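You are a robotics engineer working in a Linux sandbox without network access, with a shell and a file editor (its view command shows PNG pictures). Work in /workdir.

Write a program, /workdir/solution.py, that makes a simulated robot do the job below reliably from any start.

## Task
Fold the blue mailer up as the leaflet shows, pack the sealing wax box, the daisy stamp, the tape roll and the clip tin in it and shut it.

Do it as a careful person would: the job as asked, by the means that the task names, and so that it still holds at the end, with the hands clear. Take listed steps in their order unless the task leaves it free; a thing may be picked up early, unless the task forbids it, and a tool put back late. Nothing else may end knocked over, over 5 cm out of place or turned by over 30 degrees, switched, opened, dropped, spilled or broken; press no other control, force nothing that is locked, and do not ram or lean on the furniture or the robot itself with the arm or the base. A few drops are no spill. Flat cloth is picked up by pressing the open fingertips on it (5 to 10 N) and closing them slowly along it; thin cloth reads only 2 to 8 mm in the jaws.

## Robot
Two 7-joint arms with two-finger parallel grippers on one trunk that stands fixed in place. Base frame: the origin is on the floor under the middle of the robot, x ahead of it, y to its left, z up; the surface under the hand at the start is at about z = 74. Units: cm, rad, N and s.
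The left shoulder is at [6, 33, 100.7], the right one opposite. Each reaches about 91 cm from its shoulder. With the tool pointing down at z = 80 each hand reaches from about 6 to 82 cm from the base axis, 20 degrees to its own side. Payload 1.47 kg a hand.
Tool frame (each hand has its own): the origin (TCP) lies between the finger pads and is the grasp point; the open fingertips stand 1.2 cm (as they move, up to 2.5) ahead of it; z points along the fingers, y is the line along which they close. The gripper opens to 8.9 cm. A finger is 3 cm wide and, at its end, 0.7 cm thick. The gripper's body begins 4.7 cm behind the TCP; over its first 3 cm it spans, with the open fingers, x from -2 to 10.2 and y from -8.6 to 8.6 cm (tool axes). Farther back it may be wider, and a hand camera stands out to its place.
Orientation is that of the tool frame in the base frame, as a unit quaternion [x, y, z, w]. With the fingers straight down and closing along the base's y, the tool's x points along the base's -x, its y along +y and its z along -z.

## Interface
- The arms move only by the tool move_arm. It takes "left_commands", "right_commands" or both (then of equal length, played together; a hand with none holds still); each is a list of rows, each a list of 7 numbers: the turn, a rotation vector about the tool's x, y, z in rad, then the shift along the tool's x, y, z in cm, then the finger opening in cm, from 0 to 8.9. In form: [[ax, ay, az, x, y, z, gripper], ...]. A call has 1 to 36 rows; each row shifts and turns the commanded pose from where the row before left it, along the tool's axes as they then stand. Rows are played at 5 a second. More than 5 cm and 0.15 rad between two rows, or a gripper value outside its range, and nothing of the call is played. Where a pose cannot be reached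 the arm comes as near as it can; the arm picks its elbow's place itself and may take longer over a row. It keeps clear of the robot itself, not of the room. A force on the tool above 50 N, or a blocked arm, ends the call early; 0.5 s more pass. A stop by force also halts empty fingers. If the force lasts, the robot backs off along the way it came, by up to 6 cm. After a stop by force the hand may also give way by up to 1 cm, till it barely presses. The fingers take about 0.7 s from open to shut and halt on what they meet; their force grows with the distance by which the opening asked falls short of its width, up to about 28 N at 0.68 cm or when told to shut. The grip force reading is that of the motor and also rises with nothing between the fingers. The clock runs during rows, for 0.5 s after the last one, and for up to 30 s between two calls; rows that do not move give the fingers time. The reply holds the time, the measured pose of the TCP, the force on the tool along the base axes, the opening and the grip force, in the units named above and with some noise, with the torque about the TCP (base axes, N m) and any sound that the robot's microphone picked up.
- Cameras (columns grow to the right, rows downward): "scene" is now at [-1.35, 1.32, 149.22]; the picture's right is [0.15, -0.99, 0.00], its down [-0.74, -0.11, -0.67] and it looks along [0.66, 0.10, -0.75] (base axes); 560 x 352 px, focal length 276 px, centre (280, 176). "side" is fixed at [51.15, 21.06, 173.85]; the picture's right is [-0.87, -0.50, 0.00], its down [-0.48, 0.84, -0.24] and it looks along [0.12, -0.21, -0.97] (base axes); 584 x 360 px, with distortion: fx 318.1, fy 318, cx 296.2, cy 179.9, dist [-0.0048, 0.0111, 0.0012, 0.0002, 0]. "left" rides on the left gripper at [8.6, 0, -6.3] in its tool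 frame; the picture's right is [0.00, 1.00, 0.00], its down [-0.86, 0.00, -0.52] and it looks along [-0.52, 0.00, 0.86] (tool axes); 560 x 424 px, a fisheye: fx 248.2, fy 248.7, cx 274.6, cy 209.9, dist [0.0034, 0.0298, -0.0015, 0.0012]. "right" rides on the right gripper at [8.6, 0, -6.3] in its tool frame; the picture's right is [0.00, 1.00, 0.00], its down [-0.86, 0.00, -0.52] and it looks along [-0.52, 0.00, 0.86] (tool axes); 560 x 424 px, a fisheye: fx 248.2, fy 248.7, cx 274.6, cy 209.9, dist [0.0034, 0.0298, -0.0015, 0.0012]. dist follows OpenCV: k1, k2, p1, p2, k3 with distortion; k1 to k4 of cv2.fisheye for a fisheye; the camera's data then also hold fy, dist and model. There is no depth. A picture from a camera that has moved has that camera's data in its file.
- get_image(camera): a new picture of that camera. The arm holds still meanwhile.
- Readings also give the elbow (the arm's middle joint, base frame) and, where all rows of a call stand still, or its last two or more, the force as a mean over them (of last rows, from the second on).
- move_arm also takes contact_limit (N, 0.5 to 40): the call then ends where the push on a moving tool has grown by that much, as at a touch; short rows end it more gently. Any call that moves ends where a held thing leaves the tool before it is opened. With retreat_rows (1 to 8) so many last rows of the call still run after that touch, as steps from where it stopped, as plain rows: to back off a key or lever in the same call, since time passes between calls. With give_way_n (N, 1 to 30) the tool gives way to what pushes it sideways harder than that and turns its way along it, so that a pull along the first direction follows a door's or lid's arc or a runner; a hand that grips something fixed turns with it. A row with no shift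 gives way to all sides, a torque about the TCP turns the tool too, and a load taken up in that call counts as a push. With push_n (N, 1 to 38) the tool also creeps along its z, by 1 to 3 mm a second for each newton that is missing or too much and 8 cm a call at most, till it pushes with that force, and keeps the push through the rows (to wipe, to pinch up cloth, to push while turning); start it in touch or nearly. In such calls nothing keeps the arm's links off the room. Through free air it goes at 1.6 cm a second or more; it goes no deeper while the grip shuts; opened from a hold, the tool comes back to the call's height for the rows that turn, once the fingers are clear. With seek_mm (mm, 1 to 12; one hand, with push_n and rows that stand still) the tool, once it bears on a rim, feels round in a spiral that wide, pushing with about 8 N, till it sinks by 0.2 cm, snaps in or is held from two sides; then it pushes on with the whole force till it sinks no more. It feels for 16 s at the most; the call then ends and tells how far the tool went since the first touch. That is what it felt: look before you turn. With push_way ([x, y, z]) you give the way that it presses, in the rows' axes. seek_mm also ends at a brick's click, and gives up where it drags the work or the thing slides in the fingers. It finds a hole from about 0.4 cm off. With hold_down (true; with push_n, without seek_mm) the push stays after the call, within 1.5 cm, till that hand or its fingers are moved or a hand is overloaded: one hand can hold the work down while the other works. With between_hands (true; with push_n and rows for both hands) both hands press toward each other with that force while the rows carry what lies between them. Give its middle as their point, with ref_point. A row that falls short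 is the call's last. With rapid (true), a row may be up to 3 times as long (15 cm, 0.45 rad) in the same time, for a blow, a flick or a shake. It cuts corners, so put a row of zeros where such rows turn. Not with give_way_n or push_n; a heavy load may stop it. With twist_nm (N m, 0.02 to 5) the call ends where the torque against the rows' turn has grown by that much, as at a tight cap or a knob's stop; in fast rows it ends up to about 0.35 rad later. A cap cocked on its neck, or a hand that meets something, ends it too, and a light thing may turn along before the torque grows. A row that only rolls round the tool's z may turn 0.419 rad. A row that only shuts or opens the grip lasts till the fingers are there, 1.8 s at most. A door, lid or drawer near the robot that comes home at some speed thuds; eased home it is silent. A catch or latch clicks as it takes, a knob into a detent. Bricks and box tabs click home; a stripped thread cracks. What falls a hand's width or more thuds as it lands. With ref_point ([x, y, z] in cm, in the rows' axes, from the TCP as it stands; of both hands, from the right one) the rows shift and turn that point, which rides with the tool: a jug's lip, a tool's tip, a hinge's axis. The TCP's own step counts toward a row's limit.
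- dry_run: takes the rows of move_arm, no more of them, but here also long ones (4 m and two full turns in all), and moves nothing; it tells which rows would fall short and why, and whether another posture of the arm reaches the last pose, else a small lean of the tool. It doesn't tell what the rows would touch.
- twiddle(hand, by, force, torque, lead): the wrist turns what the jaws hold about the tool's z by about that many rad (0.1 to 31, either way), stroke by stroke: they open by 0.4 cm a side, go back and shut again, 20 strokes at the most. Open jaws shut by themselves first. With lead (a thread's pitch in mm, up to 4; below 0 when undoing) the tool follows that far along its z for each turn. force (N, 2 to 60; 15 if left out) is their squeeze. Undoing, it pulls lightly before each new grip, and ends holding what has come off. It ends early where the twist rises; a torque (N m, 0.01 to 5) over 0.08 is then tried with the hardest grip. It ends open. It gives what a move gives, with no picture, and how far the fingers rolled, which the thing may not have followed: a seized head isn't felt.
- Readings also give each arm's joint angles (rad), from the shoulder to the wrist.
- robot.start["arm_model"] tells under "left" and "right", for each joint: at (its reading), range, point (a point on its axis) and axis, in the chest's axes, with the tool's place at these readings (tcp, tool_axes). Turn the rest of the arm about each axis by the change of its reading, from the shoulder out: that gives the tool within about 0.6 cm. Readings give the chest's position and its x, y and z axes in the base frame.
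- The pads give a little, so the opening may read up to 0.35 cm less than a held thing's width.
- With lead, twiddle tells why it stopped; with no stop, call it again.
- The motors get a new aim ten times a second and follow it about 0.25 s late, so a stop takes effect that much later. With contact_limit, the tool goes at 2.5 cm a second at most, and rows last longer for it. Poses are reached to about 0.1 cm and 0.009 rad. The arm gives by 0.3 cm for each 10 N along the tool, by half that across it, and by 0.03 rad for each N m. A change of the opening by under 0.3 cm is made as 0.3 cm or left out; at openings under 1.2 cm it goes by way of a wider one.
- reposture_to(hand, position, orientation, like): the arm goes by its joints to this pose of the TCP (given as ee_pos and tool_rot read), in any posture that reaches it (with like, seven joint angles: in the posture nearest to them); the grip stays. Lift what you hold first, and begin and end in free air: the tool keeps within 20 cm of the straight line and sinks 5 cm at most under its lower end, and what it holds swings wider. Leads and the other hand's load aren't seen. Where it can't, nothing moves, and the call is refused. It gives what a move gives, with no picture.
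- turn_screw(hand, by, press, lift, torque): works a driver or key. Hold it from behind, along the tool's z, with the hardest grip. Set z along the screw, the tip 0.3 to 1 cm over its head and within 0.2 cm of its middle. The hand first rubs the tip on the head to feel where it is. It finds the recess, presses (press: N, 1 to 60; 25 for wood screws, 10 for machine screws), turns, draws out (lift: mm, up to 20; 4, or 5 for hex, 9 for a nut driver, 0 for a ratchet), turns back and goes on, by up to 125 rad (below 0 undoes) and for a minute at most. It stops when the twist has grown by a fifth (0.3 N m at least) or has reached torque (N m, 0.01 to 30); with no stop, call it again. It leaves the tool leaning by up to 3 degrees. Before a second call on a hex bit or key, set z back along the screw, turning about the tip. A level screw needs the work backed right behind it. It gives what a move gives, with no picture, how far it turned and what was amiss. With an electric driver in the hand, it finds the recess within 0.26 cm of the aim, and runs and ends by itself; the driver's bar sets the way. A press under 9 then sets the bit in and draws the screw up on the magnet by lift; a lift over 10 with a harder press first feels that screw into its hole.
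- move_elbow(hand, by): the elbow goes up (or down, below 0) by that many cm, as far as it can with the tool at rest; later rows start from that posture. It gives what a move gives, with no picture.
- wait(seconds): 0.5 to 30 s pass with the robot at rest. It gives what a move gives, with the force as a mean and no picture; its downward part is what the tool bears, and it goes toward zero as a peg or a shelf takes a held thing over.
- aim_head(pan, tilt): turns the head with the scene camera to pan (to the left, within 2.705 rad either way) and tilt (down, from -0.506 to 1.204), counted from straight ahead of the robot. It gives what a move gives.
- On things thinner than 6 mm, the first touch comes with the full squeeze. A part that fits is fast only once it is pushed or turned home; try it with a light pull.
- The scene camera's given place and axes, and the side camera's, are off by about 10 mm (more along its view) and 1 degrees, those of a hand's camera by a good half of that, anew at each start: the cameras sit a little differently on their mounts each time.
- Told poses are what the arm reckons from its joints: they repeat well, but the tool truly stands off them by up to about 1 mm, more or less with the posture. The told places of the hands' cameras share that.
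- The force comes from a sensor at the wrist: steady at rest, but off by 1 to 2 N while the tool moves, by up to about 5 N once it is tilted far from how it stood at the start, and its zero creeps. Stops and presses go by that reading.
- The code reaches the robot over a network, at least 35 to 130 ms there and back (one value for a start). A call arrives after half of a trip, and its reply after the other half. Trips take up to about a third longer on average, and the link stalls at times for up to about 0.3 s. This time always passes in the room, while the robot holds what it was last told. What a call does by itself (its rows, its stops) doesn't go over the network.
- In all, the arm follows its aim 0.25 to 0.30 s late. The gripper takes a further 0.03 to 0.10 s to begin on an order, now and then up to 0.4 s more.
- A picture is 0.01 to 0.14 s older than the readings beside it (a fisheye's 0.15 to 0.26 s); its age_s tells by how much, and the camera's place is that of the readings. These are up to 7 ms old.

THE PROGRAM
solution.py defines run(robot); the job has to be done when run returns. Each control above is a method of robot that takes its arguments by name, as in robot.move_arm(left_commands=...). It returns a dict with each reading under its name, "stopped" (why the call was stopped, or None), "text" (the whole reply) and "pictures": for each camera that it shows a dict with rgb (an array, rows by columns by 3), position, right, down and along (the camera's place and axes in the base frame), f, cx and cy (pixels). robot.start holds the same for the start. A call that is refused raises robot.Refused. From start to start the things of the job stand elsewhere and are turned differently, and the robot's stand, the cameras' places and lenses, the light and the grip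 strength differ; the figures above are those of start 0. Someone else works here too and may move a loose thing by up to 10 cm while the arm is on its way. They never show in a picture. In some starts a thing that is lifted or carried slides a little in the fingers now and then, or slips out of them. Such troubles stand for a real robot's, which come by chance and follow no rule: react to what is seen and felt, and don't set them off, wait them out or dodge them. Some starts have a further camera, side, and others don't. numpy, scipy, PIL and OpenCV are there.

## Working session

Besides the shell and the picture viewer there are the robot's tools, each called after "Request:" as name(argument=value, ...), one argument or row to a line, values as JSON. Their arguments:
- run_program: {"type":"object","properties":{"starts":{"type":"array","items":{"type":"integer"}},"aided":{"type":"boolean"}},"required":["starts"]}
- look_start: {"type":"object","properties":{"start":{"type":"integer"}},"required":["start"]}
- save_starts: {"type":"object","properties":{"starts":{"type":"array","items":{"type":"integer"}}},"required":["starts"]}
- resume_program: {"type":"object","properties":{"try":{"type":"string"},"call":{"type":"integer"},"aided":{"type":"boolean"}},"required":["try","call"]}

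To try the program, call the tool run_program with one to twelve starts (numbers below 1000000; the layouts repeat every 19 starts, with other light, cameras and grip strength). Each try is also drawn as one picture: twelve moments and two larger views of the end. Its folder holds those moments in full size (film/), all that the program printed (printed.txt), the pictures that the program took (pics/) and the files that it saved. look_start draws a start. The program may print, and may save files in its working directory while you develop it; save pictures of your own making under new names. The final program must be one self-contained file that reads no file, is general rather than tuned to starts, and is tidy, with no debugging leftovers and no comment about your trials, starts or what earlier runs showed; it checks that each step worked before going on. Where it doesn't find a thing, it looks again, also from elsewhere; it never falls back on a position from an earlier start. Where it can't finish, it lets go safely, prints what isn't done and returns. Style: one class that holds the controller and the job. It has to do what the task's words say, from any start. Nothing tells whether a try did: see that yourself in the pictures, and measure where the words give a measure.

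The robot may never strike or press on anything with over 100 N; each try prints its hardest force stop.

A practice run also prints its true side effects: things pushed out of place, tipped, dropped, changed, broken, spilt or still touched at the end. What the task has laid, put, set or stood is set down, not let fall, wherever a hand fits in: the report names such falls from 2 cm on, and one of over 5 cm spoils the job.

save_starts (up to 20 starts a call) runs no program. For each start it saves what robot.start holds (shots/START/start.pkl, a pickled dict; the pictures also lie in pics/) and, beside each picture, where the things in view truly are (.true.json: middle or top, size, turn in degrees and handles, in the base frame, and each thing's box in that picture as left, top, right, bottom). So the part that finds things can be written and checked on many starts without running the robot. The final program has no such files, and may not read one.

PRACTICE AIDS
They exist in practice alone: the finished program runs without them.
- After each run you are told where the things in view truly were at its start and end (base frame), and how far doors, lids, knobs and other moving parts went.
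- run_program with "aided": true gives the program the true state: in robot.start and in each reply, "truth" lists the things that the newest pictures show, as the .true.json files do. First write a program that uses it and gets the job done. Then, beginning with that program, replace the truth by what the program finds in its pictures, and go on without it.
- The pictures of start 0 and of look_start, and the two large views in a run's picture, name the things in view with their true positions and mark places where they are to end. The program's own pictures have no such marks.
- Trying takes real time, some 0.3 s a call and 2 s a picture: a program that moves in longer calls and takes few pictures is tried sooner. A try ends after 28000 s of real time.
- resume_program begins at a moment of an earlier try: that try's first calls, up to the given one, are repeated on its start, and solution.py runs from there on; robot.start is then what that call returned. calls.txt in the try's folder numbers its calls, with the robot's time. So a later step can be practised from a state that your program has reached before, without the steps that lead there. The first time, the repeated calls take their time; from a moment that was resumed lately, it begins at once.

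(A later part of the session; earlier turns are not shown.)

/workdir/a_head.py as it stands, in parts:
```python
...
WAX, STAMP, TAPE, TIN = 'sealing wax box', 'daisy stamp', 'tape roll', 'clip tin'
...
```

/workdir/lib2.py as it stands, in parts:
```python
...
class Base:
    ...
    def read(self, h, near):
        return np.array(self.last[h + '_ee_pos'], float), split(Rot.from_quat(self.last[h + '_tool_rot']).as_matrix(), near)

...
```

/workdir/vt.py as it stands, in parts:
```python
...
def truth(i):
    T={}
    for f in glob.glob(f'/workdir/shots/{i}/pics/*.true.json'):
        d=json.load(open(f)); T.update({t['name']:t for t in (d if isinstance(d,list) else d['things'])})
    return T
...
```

View /workdir/tmp/a.png

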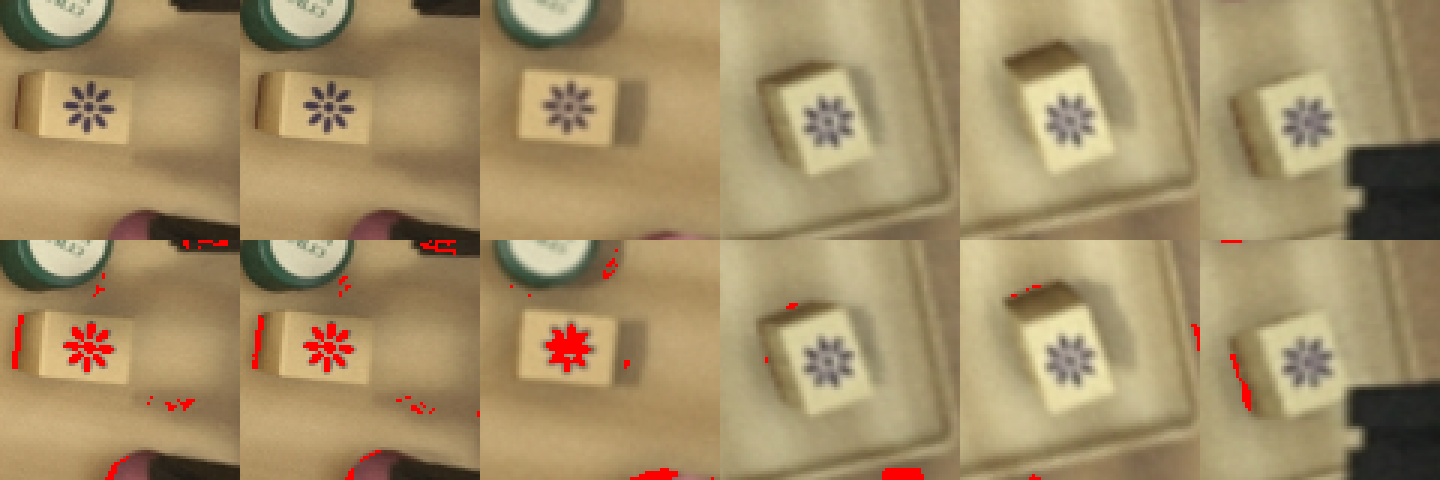

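```bash
cd /workdir; sed -n '236,282p' runs/064_start112/calls.txt | tr '\n' ';'; echo; ls runs/064_start112/film; grep -h -B1 -A6 "(4, 4) NONE\|(4, 4) .*from middle \[-\?[1-9]" runs/0[56]*/log.txt | grep "(22, 26)" | cut -c1-150
```

```text
236 455.1 s get_image;237 456.8 s reposture_to;238 457.9 s wait;239 457.9 s get_image;240 460.8 s reposture_to;241 462.8 s move_arm;242 463.8 s wait;243 463.8 s get_image;244 465.6 s move_arm;245 467.2 s reposture_to;246 468.2 s wait;247 468.2 s get_image;248 471.1 s reposture_to;249 473.0 s move_arm;250 474.1 s wait;251 474.1 s get_image;252 476.8 s move_arm;253 479.1 s move_arm;254 480.7 s reposture_to;255 481.8 s wait;256 481.8 s get_image;257 484.6 s reposture_to;258 487.1 s move_arm;259 488.2 s wait;260 488.2 s get_image;261 491.0 s move_arm;262 493.3 s move_arm;263 494.8 s reposture_to;264 495.9 s wait;265 495.9 s get_image;266 498.9 s reposture_to;267 500.6 s move_arm;268 501.7 s wait;269 501.7 s get_image;270 504.4 s move_arm;271 506.6 s move_arm;272 508.9 s reposture_to;273 510.0 s wait;274 510.0 s get_image;275 513.7 s reposture_to;276 515.5 s move_arm;277 516.5 s wait;278 516.6 s get_image;279 519.3 s move_arm;280 521.8 s move_arm;281 523.2 s move_arm;282 531.3 s move_arm;
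00_0s.png
01_36s.png
02_67s.png
03_98s.png
04_129s.png
05_186s.png
06_255s.png
07_331s.png
08_380s.png
09_417s.png
10_479s.png
11_531s.png
#231 spot daisy (22, 26) err [-0.1 0.1 0.1] 1 from middle [4.5 -0.5 0.0] [0.93 0.12 0.03 0.02] ([70.6, -7.7, 75.5], -112.0, 0)
#250 spot tape  (22, 26) err [0.0 0.0 0.0] 2 from middle [-3.7 6.2 0.0] [0.92 0.92] ([62.3, -11.8, 75.4], 176.0, 0)
#208 spot seali (22, 26) err [0.2 0.1 0.0] 1 from middle [-4.2 -2.9 0.0] [0.93 0.93 0.78 0.93] ([61.6, -16.6, 75.4], 164.0, 0)
#251 spot tape  (22, 26) err [0.2 0.0 -0.0] -90 from middle [-8.0 -3.4 0.0] [0.96] ([57.8, -13.5, 75.4], -90.0, 0)
#276 spot clip  (22, 26) at [64.6 -4.7 76.4] -2 from middle [-1.4 8.1 0.0] [0.97] None
#266 spot clip  (22, 26) at [60.5 -13.6 76.5] 0 from middle [-5.5 4.5 0.0] [0.99 0.99] None
```

```bash
cd /workdir; python3 - <<'E'
exec(open('/workdir/vt.py').read())
for i in range(19):
    T=truth(i)
    G={n:T[n] for n in GIFTS if n in T}
    tr=T.get('gift tray')
    print(i,tr and (tr['centre'],tr['yaw'],tr.get('size')),[(n[:4],g['centre'][:2],g['yaw']) for n,g in G.items()])
print(truth(0)[STAMP])
E
```

```text
0 ([71.8, -14.1, 74.6], -174.0, [19.0, 24.0, 1.2]) [('seal', [76.2, -18.1], -88.0), ('dais', [67.2, -8.5], 179.0), ('tape', [75.1, -7.7], -174.0), ('clip', [68.3, -19.5], -159.0)]
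1 ([63.4, -15.7, 74.6], -163.0, [19.0, 24.0, 1.2]) [('seal', [68.5, -18.8], -77.0), ('dais', [57.8, -11.2], -170.0), ('tape', [65.4, -8.8], -163.0), ('clip', [61.1, -21.7], -148.0)]
2 None [('seal', [58.6, -16.4], 164.0), ('dais', [70.6, -10.8], 71.0), ('tape', [68.9, -18.7], 78.0), ('clip', [59.9, -8.5], 93.0)]
3 ([68.4, -13.4, 74.6], -90.0, [19.0, 24.0, 1.2]) [('seal', [72.8, -9.3], -4.0), ('dais', [62.4, -17.4], -97.0), ('tape', [62.3, -9.4], -90.0), ('clip', [73.4, -17.3], -75.0)]
4 None [('seal', [68.3, -19.6], -92.0), ('dais', [59.9, -9.4], 175.0), ('tape', [67.9, -9.1], -178.0), ('clip', [60.3, -20.4], -163.0)]
5 ([68.6, -12.4, 74.6], -7.0, [19.0, 24.0, 1.2]) [('seal', [65.2, -7.4], 79.0), ('dais', [71.8, -18.8], -14.0), ('tape', [63.9, -17.8], -7.0), ('clip', [73.2, -7.9], 8.0)]
6 ([63.5, -17.5, 74.6], 0.0, [19.0, 24.0, 1.2]) [('seal', [59.5, -13.0], 86.0), ('dais', [67.5, -23.5], -7.0), ('tape', [59.5, -23.5], 0.0), ('clip', [67.5, -12.5], 15.0)]
7 ([66.4, -26.2, 74.6], -75.0, [19.0, 24.0, 1.2]) [('seal', [69.7, -21.1], 11.0), ('dais', [61.7, -31.6], -82.0), ('tape', [59.6, -23.9], -75.0), ('clip', [72.3, -28.7], -60.0)]
8 None [('seal', [71.7, -6.7], 1.0), ('dais', [61.8, -15.5], -92.0), ('tape', [61.2, -7.5], -85.0), ('clip', [72.8, -14.6], -70.0)]
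9 None [('seal', [70.1, -20.5], -77.0), ('dais', [59.4, -12.8], -170.0), ('tape', [67.0, -10.4], -163.0), ('clip', [62.6, -23.3], -148.0)]
10 ([63.8, -10.2, 74.6], -90.0, [19.0, 24.0, 1.2]) [('seal', [68.3, -6.2], -4.0), ('dais', [57.8, -14.1], -97.0), ('tape', [57.8, -6.1], -90.0), ('clip', [68.8, -14.2], -75.0)]
11 None [('seal', [67.8, -23.2], -95.0), ('dais', [60.0, -12.6], 172.0), ('tape', [68.0, -12.7], 179.0), ('clip', [59.8, -23.6], -166.0)]
12 ([61.3, -15.5, 74.6], 82.0, [19.0, 24.0, 1.2]) [('seal', [56.3, -18.9], 168.0), ('dais', [67.8, -12.3], 75.0), ('tape', [66.7, -20.3], 82.0), ('clip', [56.9, -10.9], 97.0)]
13 None [('seal', [66.9, -27.0], -86.0), ('dais', [57.5, -17.7], -179.0), ('tape', [65.4, -16.6], -172.0), ('clip', [59.0, -28.6], -157.0)]
14 None [('seal', [75.1, -4.2], -14.0), ('dais', [63.4, -10.3], -107.0), ('tape', [64.8, -2.4], -100.0), ('clip', [74.3, -12.2], -85.0)]
15 ([72.0, -10.8, 74.6], -110.0, [19.0, 24.0, 1.2]) [('seal', [77.6, -8.6], -24.0), ('dais', [64.9, -12.5], -117.0), ('tape', [67.7, -5.0], -110.0), ('clip', [75.3, -16.3], -95.0)]
16 ([67.4, -16.3, 74.6], -86.0, [19.0, 24.0, 1.2]) [('seal', [71.5, -12.0], 0.0), ('dais', [61.7, -20.8], -93.0), ('tape', [61.1, -12.8], -86.0), ('clip', [72.6, -19.9], -71.0)]
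17 ([62.1, -12.6, 74.6], -168.0, [19.0, 24.0, 1.2]) [('seal', [66.9, -16.2], -82.0), ('dais', [56.9, -7.6], -175.0), ('tape', [64.8, -5.9], -168.0), ('clip', [59.2, -18.3], -153.0)]
18 ([64.1, -8.5, 74.6], 77.0, [19.0, 24.0, 1.2]) [('seal', [58.8, -11.4], 163.0), ('dais', [70.8, -6.0], 70.0), ('tape', [69.1, -13.8], 77.0), ('clip', [60.1, -3.5], 92.0)]
{'name': 'daisy stamp', 'centre': [67.2, -8.5, 75.5], 'size': [4.0, 3.0, 2.2], 'yaw': 179.0, 'tilt': 0, 'foot_top_z': [74.4, 76.6], 'box': [103, 238, 126, 262]}
```

```bash
cd /workdir && cat a_head.py && cat c_vision.py
```

```text
"""Folds the blue mailer, packs the four gifts into it and shuts it.

Places on the mailer are given in its own frame (u, v, z), in cm: the origin is the middle of its
floor on the table, u runs toward the lid and v to the left. Angles are in degrees. A tool attitude
is a triple: the lean from straight down toward x and toward y, and the heading of the tool's x.
A waypoint is (TCP position, attitude, finger opening).
"""
import re
from contextlib import suppress

import cv2
import numpy as np
from scipy.optimize import least_squares
from scipy.spatial import cKDTree
from scipy.spatial.transform import Rotation

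LEFT, RIGHT = 'left', 'right'
HAND, SIDE = {1: LEFT, -1: RIGHT}, {LEFT: 1, RIGHT: -1}
DOWN, AHEAD = (0, 0, -1), (1, 0, 0)
FLIP = np.diag([1.0, -1.0, -1.0])
# Joint angles at which each arm points its tool down over the table, with the elbow up.
EASY = {LEFT: (-0.08, -0.4, 0, 2.25, 0, 1.29, -0.08), RIGHT: (0.57, -0.05, 0, 1.92, 0, 1.28, 0.05)}
WAX, STAMP, TAPE, TIN = 'sealing wax box', 'daisy stamp', 'tape roll', 'clip tin'
# The gifts' length, width and height, and their places (u, v) in the mailer.
GIFTS = {WAX: (8.0, 3.2, 2.0, (0.4, -4.5)), STAMP: (4.0, 3.0, 2.2, (-2.1, -0.35)),
         TAPE: (4.1, 4.1, 2.0, (-2.1, 4.15)), TIN: (4.3, 4.3, 2.0, (2.55, 2.2))}
# How far below a gift's top the fingertips take it, and the size of a cell in the maps in which gifts are sought.
GRASP, GRAIN = 1.15, 0.125
# Spheres (x, y, z in the tool frame, radius) that cover a shut gripper and its camera.
GRIPPER = np.array([(0, 0, 1.2, 1.6), (0, 0, -2, 2), (0, 2.5, -6.5, 3), (0, -2.5, -6.5, 3), (9, 0, -8, 2),
                    (-4.5, 0, -11, 2.5), (0, 0, -13, 5.3)])


def sin(a):
    return np.sin(np.radians(a))


def cos(a):
    return np.cos(np.radians(a))


def turn(axis, angle):
    return Rotation.from_euler(axis, angle, degrees=True).as_matrix()


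def unit(v):
    return np.asarray(v, float) / np.linalg.norm(v)


def fingertip(gap):
    """How far the fingertips stand ahead of the TCP at this opening."""
    return np.sqrt(5.5 ** 2 - (gap / 2 - 0.9) ** 2) - 3.0


def lean(azimuth, tilt, heading=None):
    """The attitude that points `tilt` off straight down, toward `azimuth`."""
    return np.array([tilt * cos(azimuth), tilt * sin(azimuth), azimuth if heading is None else heading])


def tool_axes(attitude):
    x, y, heading = attitude
    return Rotation.from_rotvec(np.radians([y, -x, 0])).as_matrix() @ turn('z', heading) @ FLIP


def attitude_of(axes, near=0):
    """The inverse of tool_axes, with the heading taken within half a turn of `near`."""
    z = axes[:, 2]
    attitude = lean(np.degrees(np.arctan2(z[1], z[0])), np.degrees(np.arccos(np.clip(-z[2], -1, 1))), 0)
    x = (tool_axes(attitude) @ FLIP).T @ axes[:, 0]
    attitude[2] = (np.degrees(np.arctan2(x[1], x[0])) - near + 180) % 360 - 180 + near
    return attitude


def shifted(waypoint, shift):
    return waypoint[0] + shift, *waypoint[1:]


def raised(waypoint, height):
    return shifted(waypoint, (0, 0, height))


def rectangle(u0, u1, v0, v1):
    return [(u0, v0), (u1, v0), (u1, v1), (u0, v1)]


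def cut_out():
    """The panels of the blank: (parent, point on the crease, way out from it, outline when flat)."""
    def mirrored(half):
        return half + [(u, -v) for u, v in half[::-1]]

    ear = [(5.8, 8.85), (11.07, 8.85), (10.92, 11.4), (9.4, 14), (5.8, 14)]
    wing = [(11.5, 8.24), (11.75, 9.25), (12.45, 10.4), (13.45, 11.4), (14.8, 12.3), (16.25, 13.1), (20.1, 13.1), (21.9, 8.24)]
    tuck = [(22.28, 7.85), (25.3, 7.85), (26.4, 7.5), (27.1, 6.75), (27.4, 5.6)]
    panels = {'floor': (None, (0, 0), (1, 0), rectangle(-5.6, 5.6, -9.08, 9.08)),
              'front': ('floor', (-5.6, 0), (-1, 0), mirrored([(-5.6, 8.85), (-11.24, 8.85), (-11.24, 1), (-10.4, 0.6)])),
              'back': ('floor', (5.6, 0), (1, 0), rectangle(5.6, 11.3, -8.85, 8.85)),
              'lid': ('back', (11.3, 0), (1, 0), rectangle(11.3, 22.28, -8.24, 8.24)),
              'tuck': ('lid', (22.28, 0), (1, 0), mirrored(tuck))}
    for s, side in HAND.items():
        for name, parent, crease, outline in (
                ('front ear', 'front', 8.85, [(-u, v) for u, v in ear]),
                ('back ear', 'back', 8.85, ear),
                ('wall', 'floor', 9.08, rectangle(-5.55, 5.55, 9.08, 14.79)),
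                ('wall top', side + ' wall', 14.79, rectangle(-5.4, 5.4, 14.79, 15.27)),
                ('inner wall', side + ' wall top', 15.27, [(-5.3, 15.27), (5.3, 15.27), (5.1, 20.65), (-5.1, 20.65)]),
                ('lid wing', 'lid', 8.24, wing)):
            panels[f'{side} {name}'] = (parent, (0, s * crease), (0, s), [(u, s * v) for u, v in outline])
    return panels


def ring(outline):
    """Points at most 1 cm apart round an outline."""
    corners = np.array(outline, float)
    return np.concatenate([np.linspace(a, b, int(np.linalg.norm(b - a)) + 1, endpoint=False)
                           for a, b in zip(corners, np.roll(corners, -1, axis=0))])


PANELS = cut_out()
RIMS = {name: ring(panel[3]) for name, panel in PANELS.items()}
RIM_SIZES = [len(rim) for rim in RIMS.values()]
RIM_NEXT = np.concatenate([np.roll(part, -1) for part in np.split(np.arange(sum(RIM_SIZES)), np.cumsum(RIM_SIZES)[:-1])])


def fold(angles):
    """Where each panel lies at these crease angles, as a 4 x 4 transform of the flat blank."""
    frames = {}
    for name, (parent, point, way, _) in PANELS.items():
        own = np.eye(4)
        own[:3, :3] = Rotation.from_rotvec(np.radians(angles.get(name, 0)) * np.array([way[1], -way[0], 0])).as_matrix()
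        own[:3, 3] = (*point, 0) - own[:3, :3] @ (*point, 0) + (0, 0, 0 if parent else 0.09)
        frames[name] = frames[parent] @ own if parent else own
    return frames


def on_panel(angles, name, u, v):
    """A point on the outside of a panel, and the way that a push there folds it."""
    frame = fold(angles)[name]
    return (frame @ (u, v, -0.09, 1))[:3], frame[:3, 2]


class Unfinished(Exception):
    """A step could not be done."""


    # ---- Seeing

    def project(self, view, points):
        """Pixel positions of points in the base frame, and the pixels per cm there."""
        error = self.camera_error[view['camera']]
        axes = np.transpose([view['right'], view['down'], view['along']]) @ Rotation.from_rotvec(error[3:] / 50).as_matrix()
        local = (points - view['position']) @ axes - error[:3]
        off, depth = np.linalg.norm(local[..., :2], axis=-1) + 1e-9, local[..., 2]
        if view.get('model') == 'fisheye':
            angle, depth = np.minimum(np.arctan2(off, depth), 1.5), np.hypot(off, depth)
            radius = angle * np.polyval([*view['dist'][::-1], 1], angle ** 2)
        else:
            depth = np.maximum(depth, 5)
            radius = off / depth
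        focal = view['f'], view.get('fy', view['f'])
        return local[..., :2] * (radius / off)[..., None] * focal + (view['cx'], view['cy']), view['f'] / depth

    def robot_balls(self, hand):
        """Spheres (middles, radii) that cover an arm and its gripper as they stand."""
        joints = self.chain(hand, np.array([self.reading[hand + '_joint angles']]))[2][0]
        (tcp, attitude), gap = self.measured_pose(hand, 0), self.reading[hand + '_finger_gap']
        own = [(0, s * (gap / 2 + 0.5), z, 1.9) for s in HAND for z in (1.2, -0.5, -2)]
        own += [(0, s * (gap / 2 + 2.5), -4, 2.4) for s in HAND] + [(0, 0, -z, 5.3) for z in range(13, 30, 4)]
        own = np.r_[own, GRIPPER[2:6]]
        arm = np.concatenate([np.linspace(joints[i], joints[j], 8) for i, j in ((1, 3), (3, 4), (4, 6))])
        return np.r_[tcp + own[:, :3] @ tool_axes(attitude).T, arm], np.r_[own[:, 3], [7.5] * len(arm)]

    def view(self, camera):
        """A new picture, with where it is blue and where the robot does not hide the table."""
        view = dict(self.call('get_image', camera=camera)['pictures'][camera], camera=camera)
        rgb = cv2.GaussianBlur(view['rgb'].astype(np.float32), (0, 0), 0.7)
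        view['blueness'] = rgb[..., 2] - rgb[..., 0]
        view['blue'] = view['blueness'] > 0.1 * (rgb[..., 2] + rgb[..., 0]) + 2
        hidden = np.zeros(rgb.shape[:2], np.uint8)
        for hand in (LEFT, RIGHT):
            middles, radii = self.robot_balls(hand)
            ahead = (middles - view['position']) @ view['along'] > radii
            for (column, row), scale, radius in zip(*self.project(view, middles[ahead]), radii[ahead]):
                cv2.circle(hidden, (int(column), int(row)), int(1.1 * scale * radius), 1, -1)
        rows, columns = np.indices(hidden.shape)
        view['open'] = (hidden == 0) & (np.hypot(columns - view['cx'], rows - view['cy']) < 1.08 * view['f'])
        return view

    def rims(self):
        """The points round each panel in the base frame, and the panels' normals there."""
        frames = fold(self.angles)
        points = np.concatenate([rim @ frames[name][:3, :2].T + frames[name][:3, 3] for name, rim in RIMS.items()])
        normals = np.repeat([frames[name][:3, 2] for name in RIMS], RIM_SIZES, axis=0)
        return points @ self.frame.T + self.origin, normals @ self.frame.T

    @staticmethod
    def silhouette(view, pixels):
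        mask = np.zeros(view['blue'].shape, np.uint8)
        for rim in np.split(np.rint(16 * pixels).astype(np.int32), np.cumsum(RIM_SIZES)[:-1]):
            cv2.fillPoly(mask, [rim], 1, cv2.LINE_8, 4)
        return mask

    def mismatch(self, views, points):
        """The area of the supposed mailer that is not blue, less the area that is, in cm² a picture."""
        total = 0
        for view in views:
            pixels, scale = self.project(view, points)
            shown = (self.silhouette(view, pixels) > 0) & view['open']
            total += (np.count_nonzero(shown) - 2 * np.count_nonzero(shown & view['blue'])) / np.mean(scale) ** 2
        return total / len(views)

    def edges(self, view, reach):
        """Pairs points of the supposed outline with the blue's edge, up to `reach` cm across it."""
        def sample(image, places):
            places = places.astype(np.float32)
            return cv2.remap(image.astype(np.float32), places[..., 0], places[..., 1], cv2.INTER_LINEAR)

        points, normals = self.rims()
        pixels, scale = self.project(view, points)
        along = pixels[RIM_NEXT] - pixels
        across = along[:, ::-1] * (1, -1) / (np.linalg.norm(along, axis=1, keepdims=True) + 1e-9)
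        middles = pixels + along / 2
        inside = sample(self.silhouette(view, pixels), middles[:, None] + across[:, None] * [[-2], [2]])
        across *= np.sign(inside[:, :1] - inside[:, 1:])
        face = np.sign(np.sum((self.project(view, points + normals)[0] - pixels) * across, axis=1))
        width = max(3, reach * np.mean(scale))
        steps = np.arange(-width - 2, width + 2.1, 0.5)
        lines = middles[:, None] + across[:, None] * steps[:, None]
        outer = (inside.min(1) < 0.05) & (inside.max(1) > 0.5) & (sample(view['open'], lines).min(1) > 0.5)
        blueness, blue = sample(view['blueness'], lines), sample(view['blue'], lines)
        drop = blueness[:, 3:-5] - blueness[:, 5:-3]
        drop = np.maximum(drop, 0) * (blue[:, :-8] > 0.5) * (blue[:, 8:] < 0.5)
        steps = steps[4:-4]
        best = np.argmax(drop * np.exp(-(steps / width) ** 2), axis=1)
        peak = np.maximum(drop - 0.5 * drop[np.arange(len(best)), best][:, None], 0) * (abs(steps - steps[best][:, None]) < 1.6)
        found = np.flatnonzero(outer & (peak.sum(1) > 2))
        offset = peak[found] @ steps / peak[found].sum(1)
        return found, face[found], across[found], np.sum(middles * across, axis=1)[found] + offset, np.count_nonzero(outer)

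    def fit(self, views, creases=(), cameras=(), reaches=(1.5, 1.0, 0.6, 0.4)):
        """Fits the mailer's place, the given creases and the given cameras' mounts to the blue's edges.

        Returns the share of the visible outline that lies on such an edge."""
        def apply(values):
            self.set_frame(values[:2], 5 * values[2])
            self.angles.update(zip(creases, 10 * values[3:]))
            self.camera_error.update(zip(cameras, values[3 + len(creases):].reshape(-1, 6)))

        def misses(values):
            apply(values)
            (points, normals), parts = self.rims(), []
            for view, (found, face, across, wanted, _) in zip(views, pairs):
                places = (points[found] + points[RIM_NEXT[found]]) / 2 + 0.09 * face[:, None] * normals[found]
                parts.append(np.sum(self.project(view, places)[0] * across, axis=1) - wanted)
            return np.concatenate(parts)

        values = np.r_[self.origin[:2], self.heading / 5, [self.angles.get(name, 0) / 10 for name in creases],
                       np.ravel([self.camera_error[camera] for camera in cameras])]
        prior = np.r_[values[:3 + len(creases)], np.zeros(6 * len(cameras))]
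        pull = np.diag(np.r_[[0.05] * 3, [1.0] * len(creases), [2.0] * 6 * len(cameras)])
        for reach in np.repeat(reaches, 2):
            pairs = [self.edges(view, reach) for view in views]
            miss = misses(values)
            slope = np.transpose([(misses(values + 0.01 * step) - miss) / 0.01 for step in np.eye(len(values))])
            change = np.zeros(len(values))
            for _ in range(6):
                weighted = slope.T / (1 + ((miss + slope @ change) / (2 * reach)) ** 2)
                change = -np.linalg.solve(weighted @ slope + pull, weighted @ miss + pull @ (values - prior))
            values = values + change
            apply(values)
        return np.count_nonzero(abs(misses(values)) < 1.5) / max(1, sum(pair[-1] for pair in pairs))

    def look(self, *cameras):
        """Pictures from these cameras, or from the head and the hands that are at rest."""
        self.call('wait', seconds=0.5)
        return [self.view(camera) for camera in cameras or ('scene', *sorted(self.resting))]

    def search(self, views, middle, turns):
        """Tries places round `middle` and headings on a grid that narrows, and keeps the best."""
        def cost(place):
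            self.set_frame(place[:2], place[2])
            return self.mismatch(views, local @ self.frame.T + self.origin)

        local = (self.rims()[0] - self.origin) @ self.frame
        shifts = np.arange(-12, 13, 3)
        best = min(((middle[0] + x, middle[1] + y, a) for x in shifts for y in shifts for a in turns), key=cost)
        for size in (1.5, 1.5, 0.7, 0.7):
            best = min((best + size * (np.array(step) - 1) * (1, 1, 3) for step in np.ndindex(3, 3, 3)), key=cost)
        cost(best)

    def scan(self, views, crease):
        """Tries a crease through its whole range and keeps the angle that suits the pictures best."""
        def cost(angle):
            self.angles[crease] = angle
            return self.mismatch(views, self.rims()[0]) + 0.04 * abs(angle - believed)

        believed = self.angles[crease]
        cost(min([believed, *range(-30, 101, 10)], key=cost))

    def locate(self, *worked):
        """Looks where the mailer lies and how its loose creases stand; those just `worked` may stand anyhow."""
        angles, origin, heading = self.angles, self.origin, self.heading
        loose = [crease for crease in angles if crease not in self.locked]
        for attempt in range(3):
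            self.angles = dict(angles)
            self.set_frame(origin, heading)
            if attempt == 2:
                for hand in sorted(self.resting):
                    self.move(hand, [self.here(hand, (-4, 0, 5))])
                    self.resting.add(hand)
            views = self.look()
            if attempt:
                self.search(views, origin, heading + np.arange(-30, 31, 10))
            for crease in worked:
                self.scan(views, crease)
            if self.fit(views, loose) > (0.7, 0.6, 0.5)[attempt]:
                return
        raise Unfinished('the mailer is not to be seen as it should be')

    def find_blank(self):
        """Looks round for the flat blank with the head camera."""
        grid = np.stack(np.meshgrid(np.arange(30, 100), np.arange(-60, 70), [self.table]), -1)[:, :, 0]
        for pan in (0.2, 0.6, -0.4):
            self.call('aim_head', pan=pan, tilt=0.88)
            views = self.look()
            pixels = self.project(views[0], grid)[0].astype(np.float32)
            blue = cv2.GaussianBlur(cv2.remap(views[0]['blue'].astype(np.float32), pixels, None, cv2.INTER_LINEAR), (0, 0), 8)
            self.search(views, grid.reshape(-1, 3)[blue.argmax()], range(-180, 180, 15))
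            if self.fit(views) > 0.5:
                return
        raise Unfinished('the blue mailer was not found')

    def calibrate(self):
        """Fits the cameras' mounts to views of the flat blank with the hands turned different ways."""
        for _ in range(3):
            views = []
            for left, right in ((-25, 170), (150, -110)):
                for hand, heading in ((LEFT, left), (RIGHT, right)):
                    self.ready(hand, [(self.rest_pose(hand)[0][0], lean(0, 0, heading), 0)])
                views += self.look(LEFT, RIGHT)
            self.rest(LEFT, RIGHT)
            views += self.look()
            self.search(views[-3:], self.origin, self.heading + np.arange(-30, 31, 10))
            if self.fit(views, cameras=list(self.camera_error), reaches=(4, 3, 2, 1, 0.6, 0.4)) > 0.85:
                return
            self.camera_error = {camera: np.zeros(6) for camera in self.camera_error}
        raise Unfinished('the cameras do not agree on where the mailer lies')

    def gift_marks(self, view, name, middle, half):
        """A map of the level plane round `middle`: its places, their brightness, and where the gift's colour shows."""
        def around(image):
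            band = (abs(GRAIN * np.hypot(*(np.indices((25, 25)) - 12)) - 1.3) < 0.15).astype(np.float32)
            return cv2.filter2D(image.astype(np.float32), -1, band / band.sum())

        x, y = (np.arange(-size, size, GRAIN) for size in half)
        places = middle + np.stack(np.meshgrid(x, y, [0.0]), -1)[:, :, 0]
        pixels = self.project(view, places)[0].astype(np.float32)
        rgb = cv2.remap(cv2.GaussianBlur(view['rgb'].astype(np.float32), (0, 0), 0.7), pixels, None, cv2.INTER_LINEAR) + 4
        light, red, blue = np.log(rgb.sum(2)), np.log(rgb[..., 0] / rgb[..., 1]), np.log(rgb[..., 2] / rgb[..., 1])
        purple = red + 0.8 * blue
        if name == STAMP:
            wood = around((abs(purple + 0.07) < 0.17) & (blue < -0.2) & (red > 0.05) & (light > around(light) - 0.2))
            ink = (light < around(light) - 0.15) & (purple > around(purple) + 0.04)
            marks = ink & (cv2.dilate(wood, np.ones((13, 13))) > 0.8)
        else:
            vivid = (rgb[..., 0] - rgb[..., 1] > 22) | (red > 0.6)
            marks = {WAX: vivid & (purple > 0.22) & (blue < -0.1), TAPE: vivid & (purple > 0.15) & (blue > -0.1),
                     TIN: (purple < -0.18) & (red < 0.08) & (blue < -0.05)}[name]
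        return places, light, marks & (light > 3.9)

    def fit_gift(self, view, name, peak):
        """Fits a gift near `peak`: the wax box and the tape roll by their colour, the stamp's top and the tin's label
        by their brightness. Returns how well it fits, the middle of its top and the heading of its length."""
        def cells(points):
            return (points - places[0, 0, :2]) / GRAIN

        def outline(pose):
            return pose[:2] + shape @ np.array([[cos(pose[2]), sin(pose[2])], [-sin(pose[2]), cos(pose[2])]])

        def overlap(pose):
            top, eye = outline(pose), view['position']
            foot = top + (eye[:2] - top) * height / (eye[2] - peak[2] + height)
            shown = np.zeros(blob.shape, np.uint8)
            cv2.fillConvexPoly(shown, cv2.convexHull(np.rint(16 * cells(np.r_[top, foot])).astype(np.int32)), 1, cv2.LINE_8, 4)
            return np.count_nonzero(shown & blob) / np.count_nonzero(shown | blob)

        def contrast(pose):
            rim = outline(pose)
            along = np.roll(rim, -1, axis=0) - rim
            out = 0.2 * along[:, ::-1] * (1, -1) / np.linalg.norm(along, axis=1, keepdims=True)
            lines = cells(np.stack([rim + along / 2 - out, rim + along / 2 + out])).astype(np.float32)
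            inner, outer = cv2.remap(light, lines, None, cv2.INTER_LINEAR)
            return np.mean(np.tanh((6 if name == STAMP else 3) * (inner - outer)))

        length, width, height = GIFTS[name][:3]
        places, light, marks = self.gift_marks(view, name, peak, (11, 11))
        near = marks & (np.linalg.norm(places - peak, axis=2) < (1.5 if name == STAMP else 3))
        if not near.any():
            return 0, peak, 0
        joined = cv2.connectedComponents(cv2.dilate(marks.astype(np.uint8), np.ones((3, 3))))[1]
        marks = near if name == STAMP else marks & np.isin(joined, joined[near])
        blob = cv2.fillConvexPoly(np.zeros(marks.shape, np.uint8), cv2.convexHull(cv2.findNonZero(marks.astype(np.uint8))), 1)
        centre = places[blob > 0].mean(0)[:2]
        if length == width:
            shape = (width / 2 - 0.33 * (name == TIN)) * np.array([(cos(a), sin(a)) for a in range(0, 360, 15)])
            poses = [np.r_[centre + 0.3 * (np.array(step) - 10), 0] for step in np.ndindex(21, 21)]
        else:
            shape = ring(rectangle(-length / 2, length / 2, -width / 2, width / 2))
            poses = [np.r_[centre, a] for a in range(0, 180, 6)]
        score = contrast if name in (STAMP, TIN) else overlap
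        best = max(poses, key=score)
        for size in (0.8, 0.8, 0.4, 0.4, 0.2, 0.1) if name == WAX else (0.1, 0.1):
            best = max((best + size * (np.array(step) - 1) * (1, 1, 15) for step in np.ndindex(3, 3, 3)), key=score)
        return score(best), np.r_[best[:2], peak[2]], best[2]

    def spot_gift(self, view, name, middle, half, least=0.5):
        """The middle of a gift's top and the heading of its length, sought on the level plane round `middle`; or None."""
        places, _, marks = self.gift_marks(view, name, middle, half)
        density = cv2.GaussianBlur(marks.astype(np.float32), (0, 0), (0.8 if name == STAMP else 1.6) / GRAIN)
        fits = []
        while density.max() > 0.07 and len(fits) < 4:
            peak = places.reshape(-1, 3)[density.argmax()]
            fits.append(self.fit_gift(view, name, peak))
            density[np.linalg.norm(places - peak, axis=2) < 4] = 0
        score, *found = max(fits, key=lambda fit: fit[0], default=[0])
        return found if score > least else None

    def seek_gifts(self, *names):
        """Looks over the table beside the mailer with the right hand until it has seen these gifts."""
        found, nearest = {}, self.origin[1] - (23 if self.angles else 0)
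        for x, y in ((60, 0), (56, 10), (64, -12), (60, -26)):
            y = min(self.tray + y, nearest)
            self.ready(RIGHT, [(np.array([x, y, self.table + 26]), lean(0, 0, 180), self.gap[RIGHT])])
            view, = self.look(RIGHT)
            for name in set(names) - set(found):
                seen = self.spot_gift(view, name, np.array([66, y, self.table + 0.4 + GIFTS[name][2]]), (22, 26))
                found.update({name: seen} if seen else {})
            if len(found) == len(names):
                return [found[name] for name in names]
        raise Unfinished('the ' + ' and the '.join(sorted(set(names) - set(found))) + ' could not be found')
```

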